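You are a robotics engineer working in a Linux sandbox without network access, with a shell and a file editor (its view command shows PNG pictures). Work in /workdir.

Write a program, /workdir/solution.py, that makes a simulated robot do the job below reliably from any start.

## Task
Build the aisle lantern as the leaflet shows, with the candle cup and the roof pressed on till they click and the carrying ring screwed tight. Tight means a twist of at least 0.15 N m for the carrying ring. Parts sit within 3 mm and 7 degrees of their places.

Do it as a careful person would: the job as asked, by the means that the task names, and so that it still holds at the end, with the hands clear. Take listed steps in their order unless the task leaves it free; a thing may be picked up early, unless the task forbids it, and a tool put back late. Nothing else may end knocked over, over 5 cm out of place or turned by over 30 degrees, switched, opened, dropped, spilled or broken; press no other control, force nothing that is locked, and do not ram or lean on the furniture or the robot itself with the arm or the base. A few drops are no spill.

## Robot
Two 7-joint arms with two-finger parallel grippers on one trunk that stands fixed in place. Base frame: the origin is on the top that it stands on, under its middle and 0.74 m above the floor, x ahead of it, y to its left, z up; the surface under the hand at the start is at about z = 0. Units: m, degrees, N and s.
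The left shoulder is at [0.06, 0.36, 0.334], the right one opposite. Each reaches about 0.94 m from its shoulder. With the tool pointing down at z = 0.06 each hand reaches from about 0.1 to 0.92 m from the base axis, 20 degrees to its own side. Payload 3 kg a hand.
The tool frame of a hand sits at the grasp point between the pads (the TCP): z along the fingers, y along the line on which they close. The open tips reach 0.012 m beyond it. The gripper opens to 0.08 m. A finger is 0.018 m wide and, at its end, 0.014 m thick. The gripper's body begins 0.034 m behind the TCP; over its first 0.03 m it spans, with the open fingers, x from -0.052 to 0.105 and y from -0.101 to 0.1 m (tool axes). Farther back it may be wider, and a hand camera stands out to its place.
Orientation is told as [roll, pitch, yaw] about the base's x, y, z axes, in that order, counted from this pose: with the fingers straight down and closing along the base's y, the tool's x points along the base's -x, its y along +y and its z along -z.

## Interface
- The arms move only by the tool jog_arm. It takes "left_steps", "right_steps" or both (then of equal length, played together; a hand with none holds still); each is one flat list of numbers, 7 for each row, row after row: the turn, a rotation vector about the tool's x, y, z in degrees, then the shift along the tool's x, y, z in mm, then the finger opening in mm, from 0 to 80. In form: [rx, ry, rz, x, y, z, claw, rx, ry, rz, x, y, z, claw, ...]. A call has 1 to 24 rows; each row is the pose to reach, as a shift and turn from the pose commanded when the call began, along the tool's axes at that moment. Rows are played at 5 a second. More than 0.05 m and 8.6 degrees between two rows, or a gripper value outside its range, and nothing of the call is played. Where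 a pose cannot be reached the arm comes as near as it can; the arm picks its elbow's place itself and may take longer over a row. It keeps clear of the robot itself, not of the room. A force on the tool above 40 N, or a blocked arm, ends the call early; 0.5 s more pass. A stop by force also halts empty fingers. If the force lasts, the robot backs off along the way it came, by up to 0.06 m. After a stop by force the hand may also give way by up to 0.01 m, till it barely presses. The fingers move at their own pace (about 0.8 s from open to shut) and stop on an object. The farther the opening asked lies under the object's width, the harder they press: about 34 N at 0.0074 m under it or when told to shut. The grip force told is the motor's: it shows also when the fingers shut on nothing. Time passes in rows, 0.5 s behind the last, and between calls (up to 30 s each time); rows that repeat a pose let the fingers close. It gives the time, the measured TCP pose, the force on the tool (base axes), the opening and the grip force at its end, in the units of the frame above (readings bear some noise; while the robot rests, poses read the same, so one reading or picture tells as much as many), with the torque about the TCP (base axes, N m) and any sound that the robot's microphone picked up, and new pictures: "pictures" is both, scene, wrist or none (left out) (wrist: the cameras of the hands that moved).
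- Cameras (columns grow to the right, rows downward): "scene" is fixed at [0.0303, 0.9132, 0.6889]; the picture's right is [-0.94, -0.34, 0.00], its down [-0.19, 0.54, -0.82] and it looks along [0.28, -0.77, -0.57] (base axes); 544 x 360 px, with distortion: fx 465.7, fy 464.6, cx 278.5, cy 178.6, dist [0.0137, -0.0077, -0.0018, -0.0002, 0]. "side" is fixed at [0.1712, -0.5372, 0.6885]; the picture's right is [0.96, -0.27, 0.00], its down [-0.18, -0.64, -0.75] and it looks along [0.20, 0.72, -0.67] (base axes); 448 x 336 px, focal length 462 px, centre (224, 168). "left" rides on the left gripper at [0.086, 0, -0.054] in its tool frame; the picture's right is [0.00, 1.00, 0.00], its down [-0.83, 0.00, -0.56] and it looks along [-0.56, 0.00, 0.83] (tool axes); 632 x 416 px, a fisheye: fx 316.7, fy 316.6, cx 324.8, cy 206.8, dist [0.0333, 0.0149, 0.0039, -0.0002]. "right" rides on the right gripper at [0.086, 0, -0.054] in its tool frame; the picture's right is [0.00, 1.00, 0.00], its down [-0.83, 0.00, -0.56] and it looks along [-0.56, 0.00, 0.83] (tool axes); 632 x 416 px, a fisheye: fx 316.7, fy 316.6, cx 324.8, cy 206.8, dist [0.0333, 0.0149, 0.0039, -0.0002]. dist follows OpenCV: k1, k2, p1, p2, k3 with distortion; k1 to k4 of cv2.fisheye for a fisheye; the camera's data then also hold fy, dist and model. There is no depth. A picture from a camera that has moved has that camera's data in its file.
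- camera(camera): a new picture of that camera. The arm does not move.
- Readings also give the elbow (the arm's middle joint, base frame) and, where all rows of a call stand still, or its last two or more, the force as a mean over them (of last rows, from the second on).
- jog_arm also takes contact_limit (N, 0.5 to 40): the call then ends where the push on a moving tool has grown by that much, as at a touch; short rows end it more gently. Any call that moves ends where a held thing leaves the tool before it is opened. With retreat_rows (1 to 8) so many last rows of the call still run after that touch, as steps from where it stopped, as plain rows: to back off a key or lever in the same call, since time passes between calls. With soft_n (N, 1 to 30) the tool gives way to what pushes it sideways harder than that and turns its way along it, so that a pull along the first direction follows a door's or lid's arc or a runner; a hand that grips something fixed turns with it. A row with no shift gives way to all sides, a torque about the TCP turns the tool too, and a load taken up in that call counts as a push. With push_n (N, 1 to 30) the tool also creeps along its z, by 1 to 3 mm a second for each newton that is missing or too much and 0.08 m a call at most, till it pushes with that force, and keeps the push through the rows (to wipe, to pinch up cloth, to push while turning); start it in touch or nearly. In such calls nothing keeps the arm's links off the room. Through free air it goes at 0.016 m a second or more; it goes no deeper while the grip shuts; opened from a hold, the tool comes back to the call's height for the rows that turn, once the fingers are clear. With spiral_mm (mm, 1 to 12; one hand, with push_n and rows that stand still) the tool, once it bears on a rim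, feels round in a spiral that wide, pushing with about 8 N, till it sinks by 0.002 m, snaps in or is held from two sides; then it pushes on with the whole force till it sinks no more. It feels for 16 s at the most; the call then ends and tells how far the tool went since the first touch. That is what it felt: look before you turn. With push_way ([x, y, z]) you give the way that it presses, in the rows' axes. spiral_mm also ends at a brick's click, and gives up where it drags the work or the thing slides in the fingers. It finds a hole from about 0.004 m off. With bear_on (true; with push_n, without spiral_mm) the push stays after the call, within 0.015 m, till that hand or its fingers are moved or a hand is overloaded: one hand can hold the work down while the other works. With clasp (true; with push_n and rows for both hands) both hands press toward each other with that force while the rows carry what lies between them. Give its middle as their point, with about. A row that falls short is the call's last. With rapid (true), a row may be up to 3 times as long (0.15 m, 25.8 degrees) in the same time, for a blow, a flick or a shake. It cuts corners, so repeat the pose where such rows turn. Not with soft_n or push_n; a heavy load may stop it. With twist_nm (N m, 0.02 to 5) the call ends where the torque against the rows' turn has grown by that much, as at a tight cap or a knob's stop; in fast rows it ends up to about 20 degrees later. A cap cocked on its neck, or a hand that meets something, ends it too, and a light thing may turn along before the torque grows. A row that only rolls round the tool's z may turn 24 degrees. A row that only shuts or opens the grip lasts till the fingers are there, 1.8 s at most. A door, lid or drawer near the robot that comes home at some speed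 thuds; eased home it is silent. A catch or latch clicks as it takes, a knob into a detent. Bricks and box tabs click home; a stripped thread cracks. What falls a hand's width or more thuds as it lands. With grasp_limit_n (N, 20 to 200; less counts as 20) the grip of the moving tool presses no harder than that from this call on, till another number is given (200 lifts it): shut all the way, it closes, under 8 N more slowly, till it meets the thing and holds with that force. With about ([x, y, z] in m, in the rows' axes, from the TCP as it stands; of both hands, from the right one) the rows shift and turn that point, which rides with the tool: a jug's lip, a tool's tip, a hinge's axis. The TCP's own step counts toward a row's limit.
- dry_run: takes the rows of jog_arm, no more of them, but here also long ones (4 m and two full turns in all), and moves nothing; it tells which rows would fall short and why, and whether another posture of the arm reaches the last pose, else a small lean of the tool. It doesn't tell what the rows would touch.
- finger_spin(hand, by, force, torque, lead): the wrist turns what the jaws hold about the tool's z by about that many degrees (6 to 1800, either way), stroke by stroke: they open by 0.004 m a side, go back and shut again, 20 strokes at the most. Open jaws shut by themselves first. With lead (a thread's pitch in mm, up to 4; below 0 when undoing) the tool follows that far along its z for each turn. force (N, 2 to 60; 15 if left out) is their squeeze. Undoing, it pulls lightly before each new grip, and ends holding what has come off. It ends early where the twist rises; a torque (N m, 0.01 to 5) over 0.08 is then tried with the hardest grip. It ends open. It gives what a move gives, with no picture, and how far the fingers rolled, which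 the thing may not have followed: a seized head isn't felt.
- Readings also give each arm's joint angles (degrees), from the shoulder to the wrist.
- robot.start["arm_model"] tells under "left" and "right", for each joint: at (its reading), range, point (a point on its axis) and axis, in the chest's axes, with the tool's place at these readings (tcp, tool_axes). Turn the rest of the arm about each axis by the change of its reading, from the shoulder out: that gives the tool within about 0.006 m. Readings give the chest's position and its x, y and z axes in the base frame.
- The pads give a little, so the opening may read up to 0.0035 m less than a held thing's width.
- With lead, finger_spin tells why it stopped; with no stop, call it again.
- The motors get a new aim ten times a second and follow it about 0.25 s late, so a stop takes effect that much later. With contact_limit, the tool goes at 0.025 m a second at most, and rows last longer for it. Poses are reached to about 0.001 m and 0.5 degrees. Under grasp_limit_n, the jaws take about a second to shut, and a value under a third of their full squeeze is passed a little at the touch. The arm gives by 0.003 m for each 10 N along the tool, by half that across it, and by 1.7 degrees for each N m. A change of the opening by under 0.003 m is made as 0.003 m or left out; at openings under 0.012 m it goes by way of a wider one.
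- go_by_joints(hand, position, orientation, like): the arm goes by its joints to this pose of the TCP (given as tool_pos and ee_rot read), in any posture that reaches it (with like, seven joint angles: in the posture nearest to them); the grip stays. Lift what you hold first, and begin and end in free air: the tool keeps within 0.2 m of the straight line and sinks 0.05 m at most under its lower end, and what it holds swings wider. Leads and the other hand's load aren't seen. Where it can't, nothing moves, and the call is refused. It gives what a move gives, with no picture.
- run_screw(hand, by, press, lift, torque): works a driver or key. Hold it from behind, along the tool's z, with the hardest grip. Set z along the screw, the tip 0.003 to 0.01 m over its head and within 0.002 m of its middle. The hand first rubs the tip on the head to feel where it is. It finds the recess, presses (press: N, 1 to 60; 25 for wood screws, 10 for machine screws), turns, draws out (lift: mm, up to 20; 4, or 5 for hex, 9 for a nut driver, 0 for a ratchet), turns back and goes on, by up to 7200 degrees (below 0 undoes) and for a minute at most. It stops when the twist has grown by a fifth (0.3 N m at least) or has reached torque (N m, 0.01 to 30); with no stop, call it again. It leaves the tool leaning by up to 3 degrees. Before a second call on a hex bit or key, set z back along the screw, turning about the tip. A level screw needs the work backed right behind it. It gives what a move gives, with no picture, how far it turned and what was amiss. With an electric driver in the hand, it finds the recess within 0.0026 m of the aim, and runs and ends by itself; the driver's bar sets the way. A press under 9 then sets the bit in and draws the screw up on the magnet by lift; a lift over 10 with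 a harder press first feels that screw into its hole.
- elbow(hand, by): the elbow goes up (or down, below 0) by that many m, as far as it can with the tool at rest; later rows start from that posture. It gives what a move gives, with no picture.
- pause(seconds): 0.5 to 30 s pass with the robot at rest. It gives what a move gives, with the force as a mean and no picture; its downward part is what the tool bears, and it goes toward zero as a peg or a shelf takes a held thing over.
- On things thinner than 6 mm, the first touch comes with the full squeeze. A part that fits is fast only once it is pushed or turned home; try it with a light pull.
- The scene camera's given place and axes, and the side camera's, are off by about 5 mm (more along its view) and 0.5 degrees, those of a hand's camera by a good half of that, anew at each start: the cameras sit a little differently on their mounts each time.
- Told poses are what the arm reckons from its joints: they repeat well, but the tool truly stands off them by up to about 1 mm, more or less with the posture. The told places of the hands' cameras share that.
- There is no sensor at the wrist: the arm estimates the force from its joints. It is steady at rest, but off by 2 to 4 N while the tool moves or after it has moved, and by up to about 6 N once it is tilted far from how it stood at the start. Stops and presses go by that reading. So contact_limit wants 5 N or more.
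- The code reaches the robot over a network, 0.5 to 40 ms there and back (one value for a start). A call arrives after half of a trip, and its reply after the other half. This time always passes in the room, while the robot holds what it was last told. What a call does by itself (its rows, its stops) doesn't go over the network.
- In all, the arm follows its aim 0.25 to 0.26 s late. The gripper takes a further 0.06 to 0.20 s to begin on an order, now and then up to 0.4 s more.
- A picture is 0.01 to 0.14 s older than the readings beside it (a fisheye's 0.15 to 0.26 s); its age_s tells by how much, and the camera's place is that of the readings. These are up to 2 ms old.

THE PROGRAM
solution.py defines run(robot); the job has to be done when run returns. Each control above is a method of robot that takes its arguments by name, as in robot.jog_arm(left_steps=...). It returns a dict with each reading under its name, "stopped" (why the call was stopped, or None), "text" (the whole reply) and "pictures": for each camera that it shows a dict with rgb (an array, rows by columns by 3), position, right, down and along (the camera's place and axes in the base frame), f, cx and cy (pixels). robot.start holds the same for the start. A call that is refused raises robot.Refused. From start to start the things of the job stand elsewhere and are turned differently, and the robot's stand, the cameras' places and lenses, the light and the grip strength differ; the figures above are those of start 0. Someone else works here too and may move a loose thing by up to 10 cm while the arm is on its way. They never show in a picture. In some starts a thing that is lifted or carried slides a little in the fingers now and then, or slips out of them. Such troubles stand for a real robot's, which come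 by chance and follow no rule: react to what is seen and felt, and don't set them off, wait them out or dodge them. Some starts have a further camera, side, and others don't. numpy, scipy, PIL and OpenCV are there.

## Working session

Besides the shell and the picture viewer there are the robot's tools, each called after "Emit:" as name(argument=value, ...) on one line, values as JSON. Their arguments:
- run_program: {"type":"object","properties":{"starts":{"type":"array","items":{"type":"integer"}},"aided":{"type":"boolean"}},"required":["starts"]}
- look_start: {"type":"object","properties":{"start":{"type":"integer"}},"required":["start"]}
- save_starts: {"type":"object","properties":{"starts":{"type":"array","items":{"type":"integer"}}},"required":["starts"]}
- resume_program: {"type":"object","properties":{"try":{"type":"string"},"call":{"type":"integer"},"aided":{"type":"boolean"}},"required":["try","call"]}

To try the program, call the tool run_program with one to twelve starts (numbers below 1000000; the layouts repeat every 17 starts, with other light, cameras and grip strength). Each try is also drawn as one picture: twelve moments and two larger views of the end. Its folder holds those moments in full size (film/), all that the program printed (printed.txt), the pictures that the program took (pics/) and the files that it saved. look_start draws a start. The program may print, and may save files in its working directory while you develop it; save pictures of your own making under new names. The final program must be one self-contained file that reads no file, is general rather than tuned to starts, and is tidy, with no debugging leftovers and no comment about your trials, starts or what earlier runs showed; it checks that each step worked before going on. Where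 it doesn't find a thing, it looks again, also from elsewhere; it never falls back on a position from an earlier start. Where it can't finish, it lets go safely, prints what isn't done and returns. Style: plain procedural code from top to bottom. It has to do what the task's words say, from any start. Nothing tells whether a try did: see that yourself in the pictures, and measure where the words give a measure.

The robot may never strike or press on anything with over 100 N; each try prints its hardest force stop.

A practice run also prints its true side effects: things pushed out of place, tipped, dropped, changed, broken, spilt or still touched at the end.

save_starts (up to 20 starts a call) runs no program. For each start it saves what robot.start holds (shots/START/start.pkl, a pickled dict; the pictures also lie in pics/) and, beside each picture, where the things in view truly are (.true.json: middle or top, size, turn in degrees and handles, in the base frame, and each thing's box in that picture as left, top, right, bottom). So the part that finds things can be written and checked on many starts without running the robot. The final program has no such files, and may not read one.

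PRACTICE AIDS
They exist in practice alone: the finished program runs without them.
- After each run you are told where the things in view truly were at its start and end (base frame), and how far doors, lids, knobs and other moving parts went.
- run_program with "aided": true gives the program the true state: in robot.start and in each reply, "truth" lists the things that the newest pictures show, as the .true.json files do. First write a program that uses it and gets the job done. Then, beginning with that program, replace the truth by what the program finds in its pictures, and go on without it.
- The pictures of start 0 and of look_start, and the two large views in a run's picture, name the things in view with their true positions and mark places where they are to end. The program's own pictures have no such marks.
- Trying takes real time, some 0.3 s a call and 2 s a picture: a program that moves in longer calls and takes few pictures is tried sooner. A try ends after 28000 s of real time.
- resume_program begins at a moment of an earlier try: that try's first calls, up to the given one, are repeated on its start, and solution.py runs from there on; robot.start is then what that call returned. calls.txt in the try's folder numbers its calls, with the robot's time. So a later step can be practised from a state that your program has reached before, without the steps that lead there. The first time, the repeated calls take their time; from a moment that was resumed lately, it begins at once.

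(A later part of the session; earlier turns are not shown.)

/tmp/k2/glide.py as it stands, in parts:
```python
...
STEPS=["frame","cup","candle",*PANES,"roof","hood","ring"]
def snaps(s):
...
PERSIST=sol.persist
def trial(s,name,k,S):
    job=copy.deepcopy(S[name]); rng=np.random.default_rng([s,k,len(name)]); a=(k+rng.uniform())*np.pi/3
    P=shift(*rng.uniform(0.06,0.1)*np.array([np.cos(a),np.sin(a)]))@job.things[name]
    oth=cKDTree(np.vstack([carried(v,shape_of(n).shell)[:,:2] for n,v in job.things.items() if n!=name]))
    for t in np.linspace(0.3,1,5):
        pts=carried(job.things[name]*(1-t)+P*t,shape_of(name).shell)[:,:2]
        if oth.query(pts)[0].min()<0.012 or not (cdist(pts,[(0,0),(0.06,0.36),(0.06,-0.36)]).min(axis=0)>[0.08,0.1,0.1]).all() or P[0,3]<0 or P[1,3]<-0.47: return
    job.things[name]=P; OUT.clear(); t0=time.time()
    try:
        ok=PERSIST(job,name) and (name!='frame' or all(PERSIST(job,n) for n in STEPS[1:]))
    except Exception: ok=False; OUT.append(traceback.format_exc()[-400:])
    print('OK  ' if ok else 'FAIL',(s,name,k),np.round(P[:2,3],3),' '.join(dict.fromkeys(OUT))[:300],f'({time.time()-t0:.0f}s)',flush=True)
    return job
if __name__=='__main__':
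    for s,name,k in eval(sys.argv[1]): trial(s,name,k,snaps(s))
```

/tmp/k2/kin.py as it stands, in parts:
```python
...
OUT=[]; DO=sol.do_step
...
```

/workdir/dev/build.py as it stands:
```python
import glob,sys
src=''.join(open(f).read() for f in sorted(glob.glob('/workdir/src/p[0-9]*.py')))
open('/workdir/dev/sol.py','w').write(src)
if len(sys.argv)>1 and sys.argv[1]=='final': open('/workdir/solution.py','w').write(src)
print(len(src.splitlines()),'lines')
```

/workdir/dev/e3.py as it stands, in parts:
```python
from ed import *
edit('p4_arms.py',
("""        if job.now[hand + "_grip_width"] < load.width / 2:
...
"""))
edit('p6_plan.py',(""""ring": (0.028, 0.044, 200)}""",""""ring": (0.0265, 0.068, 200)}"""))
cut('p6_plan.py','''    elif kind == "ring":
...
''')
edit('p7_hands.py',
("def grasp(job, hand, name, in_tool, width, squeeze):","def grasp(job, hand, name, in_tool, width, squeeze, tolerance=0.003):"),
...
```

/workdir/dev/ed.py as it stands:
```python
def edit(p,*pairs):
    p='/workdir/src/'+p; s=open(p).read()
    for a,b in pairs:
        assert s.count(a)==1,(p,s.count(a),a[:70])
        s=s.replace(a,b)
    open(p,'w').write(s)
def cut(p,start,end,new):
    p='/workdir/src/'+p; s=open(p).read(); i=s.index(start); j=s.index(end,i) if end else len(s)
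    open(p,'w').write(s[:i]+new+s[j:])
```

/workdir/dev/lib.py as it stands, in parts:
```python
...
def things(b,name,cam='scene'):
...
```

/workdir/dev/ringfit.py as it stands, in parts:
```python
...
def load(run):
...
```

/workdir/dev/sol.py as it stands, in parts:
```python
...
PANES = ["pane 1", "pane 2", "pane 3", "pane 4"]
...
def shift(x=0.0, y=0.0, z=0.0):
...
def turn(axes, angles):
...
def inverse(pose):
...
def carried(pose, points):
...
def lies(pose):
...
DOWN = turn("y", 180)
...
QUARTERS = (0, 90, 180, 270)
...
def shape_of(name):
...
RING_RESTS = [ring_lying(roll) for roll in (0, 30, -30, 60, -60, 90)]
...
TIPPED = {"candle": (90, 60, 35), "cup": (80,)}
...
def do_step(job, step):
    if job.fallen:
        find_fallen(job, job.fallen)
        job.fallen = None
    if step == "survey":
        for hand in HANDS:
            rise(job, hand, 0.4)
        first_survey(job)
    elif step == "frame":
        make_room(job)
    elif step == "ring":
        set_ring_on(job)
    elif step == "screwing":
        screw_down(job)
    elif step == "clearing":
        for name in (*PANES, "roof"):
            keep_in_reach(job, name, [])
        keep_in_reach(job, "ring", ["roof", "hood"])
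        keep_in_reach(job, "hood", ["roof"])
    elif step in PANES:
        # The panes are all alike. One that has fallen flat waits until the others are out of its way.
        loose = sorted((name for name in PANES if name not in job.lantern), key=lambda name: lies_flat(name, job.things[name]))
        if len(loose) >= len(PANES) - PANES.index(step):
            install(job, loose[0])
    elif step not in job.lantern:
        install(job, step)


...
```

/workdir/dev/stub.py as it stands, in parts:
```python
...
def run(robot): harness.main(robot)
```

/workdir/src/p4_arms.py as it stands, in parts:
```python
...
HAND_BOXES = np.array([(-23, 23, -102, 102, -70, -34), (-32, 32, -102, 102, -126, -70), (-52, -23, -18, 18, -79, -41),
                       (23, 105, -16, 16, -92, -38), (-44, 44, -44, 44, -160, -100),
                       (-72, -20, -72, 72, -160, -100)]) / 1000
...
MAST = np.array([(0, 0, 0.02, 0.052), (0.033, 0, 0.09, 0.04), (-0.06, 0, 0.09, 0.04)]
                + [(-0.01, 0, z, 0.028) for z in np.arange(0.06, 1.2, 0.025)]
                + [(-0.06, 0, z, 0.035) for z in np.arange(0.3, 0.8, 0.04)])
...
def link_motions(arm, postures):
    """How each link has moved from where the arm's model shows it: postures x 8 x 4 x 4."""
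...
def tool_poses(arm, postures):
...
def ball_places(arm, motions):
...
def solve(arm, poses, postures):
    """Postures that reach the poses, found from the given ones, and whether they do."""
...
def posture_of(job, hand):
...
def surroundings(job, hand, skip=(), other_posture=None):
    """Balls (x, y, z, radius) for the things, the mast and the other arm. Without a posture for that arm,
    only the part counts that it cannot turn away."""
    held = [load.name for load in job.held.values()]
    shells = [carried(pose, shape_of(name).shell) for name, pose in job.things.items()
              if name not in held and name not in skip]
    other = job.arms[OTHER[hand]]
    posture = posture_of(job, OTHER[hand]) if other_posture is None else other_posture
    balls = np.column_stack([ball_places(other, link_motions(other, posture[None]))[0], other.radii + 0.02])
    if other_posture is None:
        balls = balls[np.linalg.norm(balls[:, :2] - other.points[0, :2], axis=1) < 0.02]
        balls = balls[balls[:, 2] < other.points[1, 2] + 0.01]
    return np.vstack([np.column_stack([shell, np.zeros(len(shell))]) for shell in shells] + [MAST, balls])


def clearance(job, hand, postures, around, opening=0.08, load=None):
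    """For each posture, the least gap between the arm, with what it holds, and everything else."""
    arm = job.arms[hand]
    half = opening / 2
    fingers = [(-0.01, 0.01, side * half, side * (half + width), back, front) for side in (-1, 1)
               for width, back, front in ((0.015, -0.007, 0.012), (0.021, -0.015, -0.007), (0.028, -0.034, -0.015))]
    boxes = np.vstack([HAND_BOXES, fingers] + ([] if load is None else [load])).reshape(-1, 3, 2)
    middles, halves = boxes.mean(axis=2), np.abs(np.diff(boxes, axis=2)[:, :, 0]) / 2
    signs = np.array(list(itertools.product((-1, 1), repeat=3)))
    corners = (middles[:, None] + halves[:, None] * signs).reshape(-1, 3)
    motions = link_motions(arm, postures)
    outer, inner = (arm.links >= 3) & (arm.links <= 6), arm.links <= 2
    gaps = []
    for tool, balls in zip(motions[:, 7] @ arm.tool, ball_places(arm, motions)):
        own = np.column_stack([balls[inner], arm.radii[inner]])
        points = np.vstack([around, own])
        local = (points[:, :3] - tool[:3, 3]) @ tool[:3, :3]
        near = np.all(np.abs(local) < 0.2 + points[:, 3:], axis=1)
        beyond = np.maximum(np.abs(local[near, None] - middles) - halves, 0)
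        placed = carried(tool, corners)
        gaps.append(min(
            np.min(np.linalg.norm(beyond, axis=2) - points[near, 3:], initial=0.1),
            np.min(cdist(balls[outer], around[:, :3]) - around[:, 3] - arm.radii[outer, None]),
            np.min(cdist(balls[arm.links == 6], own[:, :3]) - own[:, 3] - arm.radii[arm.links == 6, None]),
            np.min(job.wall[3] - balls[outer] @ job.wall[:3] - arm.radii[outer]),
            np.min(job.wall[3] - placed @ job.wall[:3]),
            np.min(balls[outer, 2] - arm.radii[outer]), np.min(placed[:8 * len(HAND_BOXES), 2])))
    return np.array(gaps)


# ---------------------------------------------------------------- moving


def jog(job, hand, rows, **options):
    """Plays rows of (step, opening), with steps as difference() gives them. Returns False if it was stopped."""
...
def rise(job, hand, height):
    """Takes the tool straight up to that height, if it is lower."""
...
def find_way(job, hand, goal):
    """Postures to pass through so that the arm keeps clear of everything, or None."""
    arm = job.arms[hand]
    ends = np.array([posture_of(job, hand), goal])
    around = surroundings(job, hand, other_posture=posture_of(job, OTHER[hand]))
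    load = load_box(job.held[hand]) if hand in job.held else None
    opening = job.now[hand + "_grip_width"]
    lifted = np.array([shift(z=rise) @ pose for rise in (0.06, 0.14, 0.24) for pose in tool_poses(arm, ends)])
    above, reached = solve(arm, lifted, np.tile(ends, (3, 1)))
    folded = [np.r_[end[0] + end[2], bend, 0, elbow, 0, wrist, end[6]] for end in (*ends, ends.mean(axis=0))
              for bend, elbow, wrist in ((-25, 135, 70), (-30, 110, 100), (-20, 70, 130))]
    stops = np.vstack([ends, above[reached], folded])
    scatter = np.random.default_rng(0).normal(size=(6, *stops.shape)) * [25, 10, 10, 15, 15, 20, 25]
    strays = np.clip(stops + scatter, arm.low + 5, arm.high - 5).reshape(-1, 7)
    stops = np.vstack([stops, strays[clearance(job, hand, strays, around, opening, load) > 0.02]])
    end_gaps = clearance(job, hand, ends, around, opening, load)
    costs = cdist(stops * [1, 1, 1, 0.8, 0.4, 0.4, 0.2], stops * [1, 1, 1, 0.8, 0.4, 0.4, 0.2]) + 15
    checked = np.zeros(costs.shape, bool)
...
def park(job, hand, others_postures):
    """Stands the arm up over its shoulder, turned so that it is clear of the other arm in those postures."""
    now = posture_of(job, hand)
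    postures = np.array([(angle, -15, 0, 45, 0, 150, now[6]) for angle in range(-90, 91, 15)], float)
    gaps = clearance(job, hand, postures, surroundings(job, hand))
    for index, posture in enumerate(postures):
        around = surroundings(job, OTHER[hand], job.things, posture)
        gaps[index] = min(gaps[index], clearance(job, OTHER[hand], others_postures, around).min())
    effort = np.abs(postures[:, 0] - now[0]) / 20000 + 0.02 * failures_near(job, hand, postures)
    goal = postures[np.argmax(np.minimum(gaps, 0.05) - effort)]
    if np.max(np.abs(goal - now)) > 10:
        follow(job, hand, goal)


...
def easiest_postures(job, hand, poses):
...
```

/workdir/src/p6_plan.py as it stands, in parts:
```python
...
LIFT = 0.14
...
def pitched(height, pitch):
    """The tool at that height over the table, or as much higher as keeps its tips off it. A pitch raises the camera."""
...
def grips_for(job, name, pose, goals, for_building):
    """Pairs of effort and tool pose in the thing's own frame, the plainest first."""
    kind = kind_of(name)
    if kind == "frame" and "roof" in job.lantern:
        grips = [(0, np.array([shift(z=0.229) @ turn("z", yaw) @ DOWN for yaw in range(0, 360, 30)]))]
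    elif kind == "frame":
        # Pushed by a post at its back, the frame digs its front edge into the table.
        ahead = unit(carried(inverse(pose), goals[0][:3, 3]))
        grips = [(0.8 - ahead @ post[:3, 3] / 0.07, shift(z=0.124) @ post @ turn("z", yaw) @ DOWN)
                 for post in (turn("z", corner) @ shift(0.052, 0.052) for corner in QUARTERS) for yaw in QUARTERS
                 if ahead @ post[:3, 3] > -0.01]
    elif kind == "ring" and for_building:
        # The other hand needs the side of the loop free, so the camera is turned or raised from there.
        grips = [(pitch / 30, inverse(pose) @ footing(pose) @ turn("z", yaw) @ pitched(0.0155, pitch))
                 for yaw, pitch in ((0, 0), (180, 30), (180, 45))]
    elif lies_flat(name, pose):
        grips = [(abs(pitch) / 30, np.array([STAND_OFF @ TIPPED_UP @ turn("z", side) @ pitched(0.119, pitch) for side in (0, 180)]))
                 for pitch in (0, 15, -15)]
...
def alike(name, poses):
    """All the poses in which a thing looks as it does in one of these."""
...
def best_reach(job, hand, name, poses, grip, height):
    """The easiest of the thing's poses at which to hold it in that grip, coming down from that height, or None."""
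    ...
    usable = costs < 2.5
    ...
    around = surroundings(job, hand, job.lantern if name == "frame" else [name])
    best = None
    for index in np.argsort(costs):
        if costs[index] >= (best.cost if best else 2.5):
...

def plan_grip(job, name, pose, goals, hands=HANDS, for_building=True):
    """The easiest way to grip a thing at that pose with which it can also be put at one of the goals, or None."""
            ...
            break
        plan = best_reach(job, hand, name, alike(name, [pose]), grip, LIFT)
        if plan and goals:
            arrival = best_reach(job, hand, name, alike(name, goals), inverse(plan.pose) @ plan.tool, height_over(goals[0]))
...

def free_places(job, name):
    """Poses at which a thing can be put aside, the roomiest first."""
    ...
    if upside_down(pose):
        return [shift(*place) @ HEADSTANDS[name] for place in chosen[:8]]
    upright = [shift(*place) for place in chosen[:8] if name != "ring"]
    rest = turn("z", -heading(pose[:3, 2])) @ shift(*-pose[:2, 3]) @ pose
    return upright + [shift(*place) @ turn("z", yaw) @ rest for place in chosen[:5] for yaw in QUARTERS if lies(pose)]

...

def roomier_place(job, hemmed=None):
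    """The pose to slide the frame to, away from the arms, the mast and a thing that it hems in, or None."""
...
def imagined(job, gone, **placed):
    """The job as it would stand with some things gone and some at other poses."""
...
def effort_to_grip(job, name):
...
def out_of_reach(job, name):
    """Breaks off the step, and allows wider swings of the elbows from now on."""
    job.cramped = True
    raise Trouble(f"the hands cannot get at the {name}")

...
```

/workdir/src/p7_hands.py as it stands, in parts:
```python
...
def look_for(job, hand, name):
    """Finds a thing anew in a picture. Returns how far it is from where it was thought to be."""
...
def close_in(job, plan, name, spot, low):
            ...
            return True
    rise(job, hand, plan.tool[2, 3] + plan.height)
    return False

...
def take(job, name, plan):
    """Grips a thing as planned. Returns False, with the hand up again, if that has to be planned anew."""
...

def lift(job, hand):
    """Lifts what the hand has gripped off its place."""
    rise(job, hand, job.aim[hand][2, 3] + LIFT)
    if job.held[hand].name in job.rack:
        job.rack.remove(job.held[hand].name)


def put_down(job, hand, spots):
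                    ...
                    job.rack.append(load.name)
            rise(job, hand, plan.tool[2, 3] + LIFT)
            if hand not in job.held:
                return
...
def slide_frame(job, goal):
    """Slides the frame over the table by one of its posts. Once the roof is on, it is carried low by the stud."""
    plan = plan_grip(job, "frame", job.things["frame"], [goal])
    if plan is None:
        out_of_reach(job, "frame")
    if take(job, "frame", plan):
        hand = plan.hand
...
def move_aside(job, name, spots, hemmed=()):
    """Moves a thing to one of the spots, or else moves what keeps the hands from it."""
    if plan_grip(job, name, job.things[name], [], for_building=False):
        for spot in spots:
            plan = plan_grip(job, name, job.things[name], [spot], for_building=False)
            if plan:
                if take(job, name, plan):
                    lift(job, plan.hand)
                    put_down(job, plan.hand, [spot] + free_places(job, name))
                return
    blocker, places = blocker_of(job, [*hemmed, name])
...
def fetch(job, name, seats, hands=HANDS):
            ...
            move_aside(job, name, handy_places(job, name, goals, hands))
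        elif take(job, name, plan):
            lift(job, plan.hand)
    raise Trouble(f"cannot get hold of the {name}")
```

```bash
cd /workdir/dev; export OMP_NUM_THREADS=1; cat > e_tmp.py <<'E'
from ed import *
edit('p6_plan.py',
('''        grips = [(0.8 - ahead @ post[:3, 3] / 0.07, shift(z=0.124) @ post @ turn("z", yaw) @ DOWN)
                 for post in (turn("z", corner) @ shift(0.052, 0.052) for corner in QUARTERS) for yaw in QUARTERS
                 if ahead @ post[:3, 3] > -0.01]
''','''        posts = [turn("z", corner) @ shift(0.052, 0.052) for corner in QUARTERS]
        slants = {0: QUARTERS, 20: (0, 90), -20: (180, 270), 40: (0, 90), 60: (0, 90)}  # The hand leans outward.
        grips = [(0.8 - ahead @ post[:3, 3] / 0.07 + abs(pitch) / 20, post @ turn("z", yaw) @ pitched(0.124, pitch))
                 for post in posts for pitch, yaws in slants.items() for yaw in yaws if ahead @ post[:3, 3] > -0.01]
'''),
('''    best = None
    for (effort, grip), hand in itertools.product(grips_for''','''    best, height = None, LIFT / 2 if job.cramped and name not in PANES else LIFT
    for (effort, grip), hand in itertools.product(grips_for'''),
('''        plan = best_reach(job, hand, name, alike(name, [pose]), grip, LIFT)
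''','''        plan = best_reach(job, hand, name, alike(name, [pose]), grip, height)
'''),
('''def free_places(job, name):''','''def free_places(job, name, count=5):'''),
('''chosen[:8]]
    upright = [shift(*place) for place in chosen[:8] if name != "ring"]''','''chosen[:count + 3]]
    upright = [shift(*place) for place in chosen[:count + 3] if name != "ring"]'''),
('''for place in chosen[:5] for yaw''','''for place in chosen[:count] for yaw'''),
('''def roomier_place(''','''def stopovers(job, name, plan):
    """Yields the free places that can be reached in the planned grip and at which the thing is easier to grip."""
    grip = inverse(plan.pose) @ plan.tool
    for spot in free_places(job, name, 30):
        if lies(spot) == lies(plan.pose) and best_reach(job, plan.hand, name, alike(name, [spot]), grip, LIFT):
            if effort_to_grip(imagined(job, [], **{name: spot}), name) < plan.cost - 0.7:
                yield spot


def roomier_place('''),
('''    """Breaks off the step, and allows wider swings of the elbows from now on."""''',
 '''    """Breaks off the step, and allows wider swings of the elbows and lower lifts from now on."""'''))
edit('p7_hands.py',
('''def lift(job, hand):
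    """Lifts what the hand has gripped off its place."""
    rise(job, hand, job.aim[hand][2, 3] + LIFT)
    if job.held[hand].name in job.rack:
        job.rack.remove(job.held[hand].name)
''','''def lift(job, plan):
    """Lifts what has been gripped as planned off its place."""
    rise(job, plan.hand, job.aim[plan.hand][2, 3] + plan.height)
    if job.held[plan.hand].name in job.rack:
        job.rack.remove(job.held[plan.hand].name)
'''),
('''    plan = plan_grip(job, "frame", job.things["frame"], [goal])
    if plan is None:
        out_of_reach(job, "frame")
''','''    start = job.things["frame"]
    for goal in (goal, (start + goal) / 2):
        plan = plan_grip(job, "frame", start, [goal])
        if plan:
            break
    else:
        out_of_reach(job, "frame")
'''),
('''        rise(job, hand, plan.tool[2, 3] + LIFT)
        look_for(job, hand, "frame")''','''        rise(job, hand, plan.tool[2, 3] + plan.height)
        look_for(job, hand, "frame")'''),
('''    """Moves a thing to one of the spots, or else moves what keeps the hands from it."""
    if plan_grip(job, name, job.things[name], [], for_building=False):
        for spot in spots:
            plan = plan_grip(job, name, job.things[name], [spot], for_building=False)
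            if plan:
                if take(job, name, plan):
                    lift(job, plan.hand)
''','''    """Moves a thing to one of the spots or to a stopover, or else moves what keeps the hands from it."""
    easiest = plan_grip(job, name, job.things[name], [], for_building=False)
    if easiest:
        for spot in itertools.chain(spots, stopovers(job, name, easiest)):
            plan = plan_grip(job, name, job.things[name], [spot], for_building=False)
            if plan:
                if take(job, name, plan):
                    lift(job, plan)
'''),
('''                lift(job, plan.hand)
            return
        plan = plan and''','''                lift(job, plan)
            return
        plan = plan and'''),
('''        elif take(job, name, plan):
            lift(job, plan.hand)''','''        elif take(job, name, plan):
            lift(job, plan)'''))
E
python3 e_tmp.py; python3 build.py; rm -f /tmp/snap*.pkl
cat > hard.py <<'E'
"""kinematic test: a thing lands at a given place just as its step begins"""
from glide import *
def at(s,name,x,y,head=None):
    S=snaps(s); job=copy.deepcopy(S[name]); P=job.things[name].copy()
    if head is not None:
        P=turn('z',head)@(RING_RESTS[0] if name=='ring' else shift(z=0.018*np.sin(np.radians(TIPPED[name][0])))@turn('y',TIPPED[name][0]))
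    c=carried(P,(shape_of(name).low+shape_of(name).high)/2); P=shift(x-c[0],y-c[1])@P
    job.things[name]=P; OUT.clear(); t0=time.time()
    try: ok=PERSIST(job,name); ok=ok if name!='frame' else all(PERSIST(job,n) for n in ['cup','candle','clearing',*STEPS[3:]])
    except Exception: ok=False; OUT.append(traceback.format_exc()[-400:])
    print('OK  ' if ok else 'FAIL',(s,name,x,y,head),' '.join(dict.fromkeys(OUT))[:330].replace('the hands cannot get at the','X'),f'({time.time()-t0:.0f}s)',flush=True)
    return job
if __name__=='__main__':
    for a in eval(sys.argv[1]): at(*a)
E
time (python3 hard.py "[(4,'cup',0.043,0.188,127),(4,'cup',0.005,0.119,40),(4,'cup',0.01,0.16)]" > /tmp/a.txt 2>&1 & python3 hard.py "[(6,'frame',0.059,0.179),(6,'frame',0.08,0.14)]" > /tmp/b.txt 2>&1; wait); cat /tmp/a.txt /tmp/b.txt
```

```text
2131 lines
4  fr:l-0.1/-0 cu:r3.2/42 > cu:r0.6/-0 ca:r1.2/-0 pa:r0.9/-0 pa:r0.9/-0 pa:r0.9/-0 pa:r0.2/-0 ro:r0.0/-0 ho:l0.3/-0 ri:l2.6/-18 > ri:l0.1/-0 (61s)
OK   (4, 'cup', 0.043, 0.188, 127) | cup: no clear way for the left arm cu:l6.0/60 > cu:r4.5/-18 cu:r1.0/15 cu:r1.4/42 cu:r0.6/-0 (250s)
OK   (4, 'cup', 0.005, 0.119, 40) cu:r3.0/30 > cu:r1.4/42 cu:r0.6/-0 (35s)
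OK   (4, 'cup', 0.01, 0.16, None) | cup: no clear way for the left arm cu:r5.4/62 > cu:l1.2/-0 (206s)
6  fr:r0.2/-0 cu:r0.7/-0 ca:l2.5/52 > ca:r0.7/-0 pa:r0.9/-0 pa:r1.0/-0 pa:r1.7/15 pa:l3.0/30 ro:l0.6/15 > ro:r0.8/-0 ho:r1.2/15 ri:l2.2/30 > ri:l0.0/-0 (50s)
OK   (6, 'frame', 0.059, 0.179, None) fr:r1.7/20 cu:r0.8/-0 ca:l2.5/52 > ca:r0.7/-0 pa:r0.9/-0 pa:r1.0/-0 pa:r1.7/15 pa:l3.0/30 ro:l0.6/15 ro:r1.0/-0 ho:r1.1/15 ri:l2.2/30 ri:l0.0/-0 (53s)
OK   (6, 'frame', 0.08, 0.14, None) fr:r2.0/20 cu:r0.7/-0 ca:l2.5/52 > ca:r0.7/-0 pa:r0.9/-0 pa:r1.5/-0 pa:l2.9/15 ro:l0.8/15 ro:r0.8/-0 ho:r1.1/15 ri:l2.2/30 ri:l0.0/-0 (51s)
real	9m13.400s
user	11m45.196s
sys	0m0.598s
```

```bash
cd /workdir/dev; export OMP_NUM_THREADS=1; cat > t_tmp.py <<'E'
from hard import *
import cProfile,pstats
snaps(4)
cProfile.run("at(4,'cup',0.043,0.188,127)",'/tmp/prof')
pstats.Stats('/tmp/prof').sort_stats('cumtime').print_stats(22)
E
python3 t_tmp.py | cut -c1-150 | grep -v "^$" | tail -26
```

```text
         44219570 function calls (44216878 primitive calls) in 307.371 seconds
   Ordered by: cumulative time
   List reduced from 378 to 22 due to restriction <22>
   ncalls  tottime  percall  cumtime  percall filename:lineno(function)
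        1    0.000    0.000  307.371  307.371 {built-in method builtins.exec}
        1    0.001    0.001  307.371  307.371 <string>:1(<module>)
        1    0.000    0.000  307.371  307.371 /workdir/dev/hard.py:3(at)
        1    0.000    0.000  307.333  307.333 /workdir/dev/sol.py:2094(persist)
        2    0.000    0.000  307.330  153.665 /workdir/dev/sol.py:2066(do_step)
        2    0.000    0.000  307.330  153.665 /workdir/dev/sol.py:1912(install)
        2    0.000    0.000  306.533  153.266 /workdir/dev/sol.py:1784(fetch)
        5    0.001    0.000  305.374   61.075 /workdir/dev/sol.py:1666(move_aside)
    20079  104.429    0.005  226.826    0.011 /workdir/dev/sol.py:709(clearance)
     1696    2.504    0.001  199.022    0.117 /workdir/dev/sol.py:1304(best_reach)
      171    0.151    0.001  190.848    1.116 /workdir/dev/sol.py:1333(plan_grip)
       12    0.000    0.000  106.720    8.893 /workdir/dev/sol.py:910(travel)
       14    0.001    0.000  106.334    7.595 /workdir/dev/sol.py:879(follow)
       14    0.681    0.049  106.283    7.592 /workdir/dev/sol.py:841(find_way)
       48    0.002    0.000   80.939    1.686 /workdir/dev/sol.py:1370(handy_places)
     4785   17.482    0.004   67.553    0.014 /workdir/dev/sol.py:634(solve)
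        7    0.000    0.000   60.358    8.623 /workdir/dev/sol.py:1541(close_in)
        6    0.000    0.000   60.058   10.010 /workdir/dev/kin.py:40(t)
        6    0.000    0.000   60.057   10.010 /workdir/dev/sol.py:1590(take)
        4    0.000    0.000   51.384   12.846 /workdir/dev/kin.py:44(p)
        4    0.002    0.001   51.384   12.846 /workdir/dev/sol.py:1622(put_down)
  1847730   50.936    0.000   50.936    0.000 {method 'reduce' of 'numpy.ufunc' objects}
```

```bash
cd /workdir/dev; export OMP_NUM_THREADS=1; cp sol.py /tmp/sol_old.py; cat > e_tmp.py <<'E'
from ed import *
edit('p4_arms.py',
('''    """Balls (x, y, z, radius) for the things, the mast and the other arm. Without a posture for that arm,
    only the part counts that it cannot turn away."""''','''    """Points on the things, and balls (x, y, z, radius) for the mast and the other arm. Without a posture for that
    arm, only the part counts that it cannot turn away."""'''),
('''    return np.vstack([np.column_stack([shell, np.zeros(len(shell))]) for shell in shells] + [MAST, balls])
''','''    return cKDTree(np.vstack([np.empty((0, 3)), *shells]), balanced_tree=False), np.vstack([MAST, balls])
'''))
cut('p4_arms.py','def clearance(','# ---------------------------------------------------------------- moving','''def clearance(job, hand, postures, around, opening=0.08, load=None):
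    """For each posture, the least gap between the arm, with what it holds, and everything else; 5 cm at the most."""
    arm, (things, robot) = job.arms[hand], around
    half = opening / 2
    fingers = [(-0.01, 0.01, side * half, side * (half + width), back, front) for side in (-1, 1)
               for width, back, front in ((0.015, -0.007, 0.012), (0.021, -0.015, -0.007), (0.028, -0.034, -0.015))]
    boxes = np.vstack([HAND_BOXES, fingers] + ([] if load is None else [load])).reshape(-1, 3, 2)
    middles, halves = boxes.mean(axis=2), np.abs(np.diff(boxes, axis=2)[:, :, 0]) / 2
    corners = (middles[:, None] + halves[:, None] * list(itertools.product((-1, 1), repeat=3))).reshape(-1, 3)
    low, high = corners.min(axis=0) - 0.05, corners.max(axis=0) + 0.05
    motions = link_motions(arm, postures)
    outer, inner, wrist = (arm.links >= 3) & (arm.links <= 6), arm.links <= 2, arm.links == 6
    gaps = []
    for tool, balls in zip(motions[:, 7] @ arm.tool, ball_places(arm, motions)):
        own, placed = np.column_stack([balls[inner], arm.radii[inner]]), carried(tool, corners)
        room = np.min([things.query(balls[outer], distance_upper_bound=0.12)[0], balls[outer, 2],
                       np.min(cdist(balls[outer], robot[:, :3]) - robot[:, 3], axis=1),
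                       job.wall[3] - balls[outer] @ job.wall[:3]], axis=0)
        gap = min(0.05, np.min(room - arm.radii[outer]), np.min(placed[:8 * len(HAND_BOXES), 2]),
                  np.min(job.wall[3] - placed @ job.wall[:3]),
                  np.min(cdist(balls[wrist], own[:, :3]) - own[:, 3] - arm.radii[wrist, None]))
        if gap > 0:
            points = (things.data - tool[:3, 3]) @ tool[:3, :3]
            points = points[np.all((points > low) & (points < high), axis=1)]
            solid = np.vstack([robot, own])
            local = np.vstack([(solid[:, :3] - tool[:3, 3]) @ tool[:3, :3], points])
            beyond = np.maximum(np.abs(local[:, None] - middles) - halves, 0)
            apart = np.sqrt(np.einsum("pba,pba->pb", beyond, beyond).min(axis=1))
            gap = min(gap, np.min(apart - np.r_[solid[:, 3], np.zeros(len(points))]))
        gaps.append(gap)
    return np.array(gaps)


''')
edit('p4_arms.py',('np.argmax(np.minimum(gaps, 0.05) - effort)','np.argmax(gaps - effort)'))
E
python3 e_tmp.py; python3 build.py; cat > t_tmp.py <<'E'
from ringfit import *
import importlib.util,time
sp=importlib.util.spec_from_file_location('old','/tmp/sol_old.py'); old=importlib.util.module_from_spec(sp); sp.loader.exec_module(old)
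job=pickle.load(open('/tmp/j140.pkl','rb')); rng=np.random.default_rng(0)
T=np.array([shift(*rng.uniform([0.1,-0.3,0.03],[0.5,0.4,0.25]))@turn('z',rng.uniform(0,360))@pitched(0,rng.uniform(-20,50)) for _ in range(1000)])
P,c=easiest_postures(job,'left',T)
t=time.time(); A=old.surroundings(job,'left'); t1=time.time(); a=old.clearance(job,'left',P,A); t2=time.time(); B=surroundings(job,'left'); t3=time.time(); b=clearance(job,'left',P,B); t4=time.time()
print(len(A),t1-t,t2-t1,t3-t2,t4-t3, np.abs(np.clip(a,0,0.05)-np.clip(b,0,0.05)).max(), (a>0).mean())
E
python3 t_tmp.py; grep -n "clearance(" ../src/*.py | cut -c1-190
```

```text
2134 lines
7061 0.000812530517578125 2.2522552013397217 0.0021822452545166016 0.7066783905029297 1.3877787807814457e-17 0.652
../src/p4_arms.py:140:def clearance(job, hand, postures, around, opening=0.08, load=None):
../src/p4_arms.py:289:    stops = np.vstack([stops, strays[clearance(job, hand, strays, around, opening, load) > 0.02]])
../src/p4_arms.py:290:    end_gaps = clearance(job, hand, ends, around, opening, load)
../src/p4_arms.py:307:        gaps = clearance(job, hand, path, around, opening, load)
../src/p4_arms.py:334:    gaps = clearance(job, hand, postures, surroundings(job, hand))
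../src/p4_arms.py:337:        gaps[index] = min(gaps[index], clearance(job, OTHER[hand], others_postures, around).min())
../src/p6_plan.py:110:        gap = clearance(job, hand, path, around, opening_for(name, poses[index])).min()
../src/p6_plan.py:249:        if plan.cost < 5 and clearance(job, hand, path[2:], surroundings(job, hand, [name]), load=swept).min() > 0.006:
../src/p6_plan.py:264:    return postures if clearance(job, hand, postures, surroundings(job, hand, ["ring"])).min() > 0.003 else None
../src/p6_plan.py:283:    gaps = clearance(job, giver, giving, surroundings(job, giver))
../src/p6_plan.py:290:            gap = clearance(job, taker, waiting[index, None], surroundings(job, taker, other_posture=giving[index]), 0.024)
```

```bash
cd /workdir/dev; export OMP_NUM_THREADS=1; cat > e_tmp.py <<'E'
from ed import *
edit('p4_arms.py',
('''    lifted = np.array([shift(z=rise) @ pose for rise in (0.06, 0.14, 0.24) for pose in tool_poses(arm, ends)])
    above, reached = solve(arm, lifted, np.tile(ends, (3, 1)))
''','''    retreats = [shift(ahead, 0, up) for ahead, up in ((0, 0.06), (0, 0.14), (0, 0.24), (0.07, 0.02), (0.16, 0.1))]
    withdrawn = np.array([retreat @ pose for retreat in retreats for pose in tool_poses(arm, ends)])
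    above, reached = solve(arm, withdrawn, np.tile(ends, (len(retreats), 1)))
'''))
E
python3 e_tmp.py; python3 build.py
cat > hardlist.py <<'E'
from hard import *
cases=[]
for s in range(17):
    for name in ('frame','cup','candle','hood','ring','roof'):
        P=lay[s][name]; c=carried(P,(shape_of(name).low+shape_of(name).high)/2)[:2]; rng=np.random.default_rng([s,len(name),ord(name[1])])
        others=cKDTree(np.vstack([carried(v,shape_of(n).shell)[:,:2] for n,v in lay[s].items() if n!=name]))
        def free(Q):
            pts=carried(Q,shape_of(name).shell)[:,:2]
            return others.query(pts)[0].min()>0.012 and (cdist(pts,[(0,0),(0.06,0.36),(0.06,-0.36)]).min(axis=0)>[0.07,0.1,0.1]).all() and pts[:,0].min()>-0.05
        def tight(p): return p[0]<0.13 or min(np.linalg.norm(p-(0.06,0.36)),np.linalg.norm(p-(0.06,-0.36)))<0.17+0.05*(name in('frame','roof'))
        for k in range(8):
            a=(k+rng.uniform())*np.pi/4; d=rng.uniform(0.05,0.1)*np.array([np.cos(a),np.sin(a)])
            if tight(c+d) and all(free(shift(*d*t)@P) for t in (0.5,1)): cases.append((s,name,*np.round(c+d,3).tolist()))
        for k in range(4 if name in('cup','candle','ring') else 0):
            d=rng.normal(size=2)*0.03
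            if tight(c+d) and free(shift(*d)@P): cases.append((s,name,*np.round(c+d,3).tolist(),int(rng.uniform(0,360))))
pickle.dump(cases,open('/tmp/cases.pkl','wb'))
import collections; print(len(cases),collections.Counter((c[0],c[1]) for c in cases))
E
python3 hardlist.py
(python3 hard.py "[c for c in pickle.load(open('/tmp/cases.pkl','rb')) if c[0]%2==0]" > /tmp/a.txt 2>&1 & python3 hard.py "[c for c in pickle.load(open('/tmp/cases.pkl','rb')) if c[0]%2==1]" > /tmp/b.txt 2>&1 &) ; sleep 560; cat /tmp/a.txt /tmp/b.txt | cut -c1-200
```

```text
2135 lines
117 Counter({(4, 'cup'): 10, (2, 'ring'): 9, (6, 'candle'): 7, (6, 'ring'): 7, (12, 'ring'): 6, (2, 'hood'): 5, (3, 'cup'): 5, (15, 'candle'): 5, (12, 'cup'): 4, (14, 'ring'): 4, (16, 'ring'): 4, (2, 'candle'): 3, (3, 'ring'): 3, (4, 'candle'): 3, (5, 'candle'): 3, (6, 'frame'): 3, (9, 'roof'): 3, (13, 'roof'): 3, (16, 'frame'): 3, (0, 'frame'): 2, (1, 'hood'): 2, (5, 'cup'): 2, (7, 'roof'): 2, (9, 'cup'): 2, (10, 'ring'): 2, (11, 'cup'): 2, (12, 'candle'): 2, (15, 'roof'): 2, (16, 'hood'): 2, (0, 'roof'): 1, (1, 'candle'): 1, (4, 'hood'): 1, (8, 'hood'): 1, (9, 'candle'): 1, (10, 'frame'): 1, (13, 'frame'): 1})
0  fr:r-0.1/-0 cu:r0.5/-0 ca:r1.9/-0 pa:r0.9/-0 pa:r0.9/-0 pa:r0.9/-0 pa:r1.5/15 ro:l1.2/15 > ro:r0.1/-0 ho:r0.2/-0 ri:l2.4/-18 > ri:r0.1/-0 (25s)
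OK   (0, 'frame', 0.098, 0.193, None) fr:r1.0/20 cu:r0.5/-0 ca:r0.9/15 > ca:r0.7/-0 pa:r0.9/-0 pa:r1.2/15 ro:l1.2/15 ro:r0.1/-0 ho:r0.2/-0 ri:l1.7/-18 ri:r0.1/-0 (22s)
OK   (0, 'frame', 0.098, 0.188, None) fr:r1.0/20 cu:r0.5/-0 ca:r0.9/15 > ca:r0.7/-0 pa:r0.9/-0 pa:r1.2/15 ro:l1.2/15 ro:r0.1/-0 ho:r0.2/-0 ri:l1.7/-18 ri:r0.1/-0 (21s)
OK   (0, 'roof', 0.246, 0.441, None) ro:l2.3/42 > ro:r0.1/-0 (3s)
2  cu:r0.5/-0 FAIL no clear way for the right arm (5s)
OK   (2, 'candle', 0.222, 0.352, None) ca:r1.8/-18 > ca:r0.7/-0 (5s)
OK   (2, 'candle', 0.19, 0.328, None) ro:r0.2/-0 > ca:l4.3/62 ca:r0.7/-0 (15s)
OK   (2, 'candle', 0.189, 0.274, 161) ca:r2.0/-18 > ca:l1.5/-24 ca:r0.7/-0 (10s)
Traceback (most recent call last):
  File "/workdir/dev/hard.py", line 14, in <module>
    for a in eval(sys.argv[1]): at(*a)
                                ~~^^^^
  File "/workdir/dev/hard.py", line 4, in at
    S=snaps(s); job=copy.deepcopy(S[name]); P=job.things[name].copy()
                                  ~^^^^^^
KeyError: 'hood'
1  cu:r0.5/-0 ca:r0.6/-0 pa:r0.9/-0 pa:r0.9/-0 pa:l1.0/-0 pa:l0.2/-0 ro:r0.8/-0 ho:l0.5/-0 ri:l1.5/15 > ri:r0.1/-0 (14s)
OK   (1, 'candle', 0.169, 0.282, None) ca:r5.6/62 > ca:r0.7/-0 (6s)
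OK   (1, 'hood', 0.122, -0.056, None) ho:l2.1/30 (3s)
OK   (1, 'hood', 0.13, -0.167, None) ho:l1.2/15 (1s)
3  cu:r1.6/-18 > cu:l0.6/-0 ca:l0.8/-0 pa:l0.9/-0 pa:l0.9/-0 pa:l0.9/-0 pa:l0.5/-0 ro:l0.6/-0 ho:l0.3/-0 ri:r3.1/42 > ri:r0.1/-0 (19s)
OK   (3, 'cup', 0.191, 0.389, None) cu:l3.7/62 > cu:l0.8/-0 (14s)
OK   (3, 'cup', 0.146, 0.263, None) cu:l4.0/62 > cu:l0.8/-0 (14s)
OK   (3, 'cup', 0.192, 0.291, 271) cu:l5.3/60 > cu:l1.2/42 cu:l0.5/-0 (13s)
OK   (3, 'cup', 0.185, 0.302, 179) cu:l4.1/60 > cu:r2.1/-18 cu:l1.3/42 cu:l0.5/-0 (33s)
OK   (3, 'cup', 0.202, 0.274, 249) cu:l5.4/52 > cu:l1.2/42 cu:l0.5/-0 (15s)
OK   (3, 'ring', 0.223, -0.365, None) ri:l3.2/-18 > ri:r0.1/-0 (6s)
OK   (3, 'ring', 0.207, -0.421, None) ri:r5.0/52 > ri:r0.0/-0 (9s)
OK   (3, 'ring', 0.166, -0.443, None) ri:r7.3/52 > ri:r0.0/-0 (7s)
5  cu:l4.2/62 > cu:r0.6/-0 ca:r3.2/-18 > ca:r0.8/-0 pa:r0.9/-0 pa:r0.9/-0 pa:r0.9/-0 pa:r0.2/-0 ro:l0.8/15 > ro:r0.1/-0 ho:r1.1/15 ri:l0.5/-0 (21s)
OK   (5, 'cup', 0.147, 0.458, 203) cu:l4.6/60 > cu:r1.0/-14 cu:r0.5/-0 (22s)
OK   (5, 'cup', 0.157, 0.442, 310) cu:l5.5/60 > cu:l1.4/-14 cu:r0.6/-0 (47s)
OK   (5, 'candle', 0.178, 0.28, None) ca:r2.1/-18 > ca:r0.8/-0 (4s)
OK   (5, 'candle', 0.186, 0.335, 197) ho:r0.3/-0 > fr:r-0.1/-0 ro:l0.7/15 | candle: X candle ca:l5.3/52 ca:l1.6/-24 ca:r0.7/-0 (44s)
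OK   (5, 'candle', 0.198, 0.316, 243) ca:r4.0/-18 > ca:r1.6/-24 ca:r0.7/-0 (16s)
7  cu:r0.5/-0 ca:l1.2/-0 pa:l0.9/-0 pa:l0.9/-0 pa:r1.0/-0 pa:r0.2/-0 ro:r0.5/-0 ho:r0.3/-0 ri:r0.3/-0 (9s)
OK   (7, 'roof', 0.238, 0.37, None) ro:r1.7/42 > ro:r0.1/-0 (2s)
OK   (7, 'roof', 0.222, 0.264, None) ro:r1.4/15 > ro:r0.1/-0 (1s)
9  cu:r1.8/-18 > cu:r0.5/-0 ca:r1.0/-0 pa:r0.9/-0 pa:r0.9/-0 pa:r1.0/-0 pa:l0.3/-0 ro:l1.7/30 > ro:r0.1/-0 ho:r0.3/-0 ri:r0.3/-0 (11s)
OK   (9, 'cup', 0.131, 0.229, None) cu:r1.6/-18 > cu:r0.5/-0 (4s)
OK   (9, 'cup', 0.175, 0.269, 227) ca:r0.4/-0 > cu:r3.2/-18 cu:r1.0/-14 cu:r0.5/-0 (22s)
OK   (9, 'candle', 0.221, 0.331, None) ca:r2.1/-18 > ca:r0.7/-0 (6s)
OK   (9, 'roof', 0.234, 0.474, None) ro:l2.2/42 > ro:r0.1/-0 (3s)
OK   (9, 'roof', 0.235, 0.422, None) ro:l2.4/42 > ro:r0.1/-0 (3s)
OK   (9, 'roof', 0.277, 0.383, None) ro:r0.7/15 > ro:r0.0/-0 (2s)
11  fr:r-0.2/-0 cu:r0.6/-0 ca:r0.6/-0 pa:r0.9/-0 pa:r0.9/-0 pa:r0.9/-0 pa:r0.2/-0 ro:r0.1/-0 ho:r0.3/-0 ri:l3.1/-30 > ri:l0.1/-0 (19s)
OK   (11, 'cup', 0.165, 0.268, None) cu:r3.0/-30 > cu:l0.8/-0 (6s)
OK   (11, 'cup', 0.129, 0.198, None) cu:r1.8/-0 (1s)
13  fr:r-0.1/-0 cu:r0.6/-0 ca:l0.9/15 > ca:r0.7/-0 pa:r0.9/-0 pa:r0.9/-0 pa:r0.9/-0 pa:r0.9/15 ro:l1.9/42 > ro:r0.1/-0 ho:r1.0/15 ri:l0.3/-0 (15s)
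OK   (13, 'frame', 0.112, 0.161, None) fr:r0.3/-0 cu:r0.5/-0 ca:l0.9/15 > ca:r0.7/-0 pa:r0.9/-0 pa:r0.9/15 ro:l1.9/42 ro:r0.1/-0 ho:r1.0/15 ri:l0.3/-0 (15s)
OK   (13, 'roof', 0.181, 0.525, None) ro:l2.1/52 > ro:r0.1/-0 (3s)
OK   (13, 'roof', 0.159, 0.524, None) ro:l2.2/52 > ro:r0.1/-0 (4s)
OK   (13, 'roof', 0.22, 0.409, None) ro:l2.2/52 > ro:r0.1/-0 (2s)
15  cu:r0.7/-0 ca:r1.7/-18 > ca:r0.7/-0 pa:r0.9/-0 pa:r0.9/-0 pa:r0.9/-0 pa:r0.5/-0 ro:l1.6/30 > ro:r0.1/-0 ho:r0.6/-0 ri:r0.3/-0 (13s)
OK   (15, 'candle', 0.162, 0.294, None) fr:l0.5/-0 ca:l4.1/62 > ca:r0.8/-0 (9s)
OK   (15, 'candle', 0.079, 0.203, None) fr:l0.5/-0 ca:l2.7/52 > ca:l0.8/-0 (8s)
OK   (15, 'candle', 0.126, 0.181, None) fr:l0.5/-0 ca:r1.1/15 > ca:l0.8/-0 (6s)
OK   (15, 'candle', 0.184, 0.279, 226) ca:r3.6/-18 > ca:l1.6/-24 ca:r0.8/-0 (13s)
OK   (15, 'candle', 0.174, 0.237, 141) fr:l0.5/-0 ca:r1.0/-18 > ca:l1.7/-24 ca:l0.8/-0 (17s)
OK   (15, 'roof', 0.192, 0.481, None) ro:l2.2/52 > ro:r0.1/-0 (3s)
OK   (15, 'roof', 0.255, 0.438, None) ro:l1.8/42 > ro:r0.1/-0 (3s)
```

```bash
cd /workdir/dev; export OMP_NUM_THREADS=1; pkill -f hard.py; rm /tmp/snap2.pkl; cat > t_tmp.py <<'E'
from hard import *
fw=sol.find_way
def f(job,hand,goal):
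    w=fw(job,hand,goal)
    if w is None:
        ends=np.array([posture_of(job,hand),goal]); print(hand,np.round(ends),np.round(tool_poses(job.arms[hand],ends)[:,:3,3],2),np.round(posture_of(job,OTHER[hand])))
        print(clearance(job,hand,ends,surroundings(job,hand,other_posture=posture_of(job,OTHER[hand]))),clearance(job,hand,ends,surroundings(job,hand)))
        pickle.dump((copy.deepcopy(job),hand,goal),open('/tmp/fw.pkl','wb'))
    return w
sol.find_way=f
go(2)
E
python3 t_tmp.py; cat /tmp/b.txt | tail -3
```

```text
right [[ 66.   5.  -0. 134.  -0.  41.  60.]
 [ 76.  28.  -0. 104.  -0.  49. -78.]] [[0.27 0.11 0.2 ]
 [0.21 0.27 0.18]] [ 75. -15.   0.  45.   0. 150.   2.]
[ 0.05       -0.00109898] [0.05       0.01120351]
2  cu:r0.5/-0 FAIL no clear way for the right arm (4s)
OK   (15, 'candle', 0.174, 0.237, 141) fr:l0.5/-0 ca:r1.0/-18 > ca:l1.7/-24 ca:l0.8/-0 (17s)
OK   (15, 'roof', 0.192, 0.481, None) ro:l2.2/52 > ro:r0.1/-0 (3s)
OK   (15, 'roof', 0.255, 0.438, None) ro:l1.8/42 > ro:r0.1/-0 (3s)
```

```bash
cd /workdir/dev; export OMP_NUM_THREADS=1; cat > t_tmp.py <<'E'
from ringfit import *
import importlib.util,time,kin
sys.modules['__main__'].Fake=kin.Fake
sp=importlib.util.spec_from_file_location('old','/tmp/sol_old.py'); old=importlib.util.module_from_spec(sp); sp.loader.exec_module(old)
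job,hand,goal=pickle.load(open('/tmp/fw.pkl','rb'))
print(old.find_way(job,hand,goal))
ends=np.array([posture_of(job,hand),goal])
for a in range(-90,91,15):
    q=np.array([a,-15,0,45,0,150,2.]); print(a,np.round(old.clearance(job,hand,ends,old.surroundings(job,hand,other_posture=q)),3),np.round(clearance(job,hand,ends,surroundings(job,hand,other_posture=q)),3),np.round(clearance(job,'left',q[None],surroundings(job,'left')),3))
E
python3 t_tmp.py
```

```text
[[ 7.63017647e+01  2.77467436e+01 -3.46256124e-03  1.03714155e+02
  -3.20274815e-03  4.85428675e+01 -7.76933149e+01]]
-90 [ 0.056 -0.041] [ 0.05  -0.013] [0.05]
-75 [ 0.056 -0.046] [ 0.05  -0.022] [0.05]
-60 [ 0.056 -0.047] [ 0.05  -0.025] [0.05]
-45 [ 0.056 -0.044] [ 0.05  -0.023] [0.05]
-30 [ 0.056 -0.037] [ 0.05  -0.029] [0.05]
-15 [ 0.056 -0.03 ] [ 0.05 -0.03] [0.05]
0 [ 0.056 -0.025] [ 0.05  -0.025] [0.05]
15 [ 0.056 -0.015] [ 0.05  -0.015] [0.05]
30 [ 0.056 -0.002] [ 0.05  -0.002] [0.05]
45 [ 0.056 -0.007] [ 0.05  -0.007] [0.05]
60 [ 0.056 -0.021] [ 0.05  -0.021] [0.05]
75 [ 0.056 -0.032] [ 0.05  -0.001] [0.05]
90 [ 0.056 -0.041] [ 0.05  -0.013] [0.05]
```

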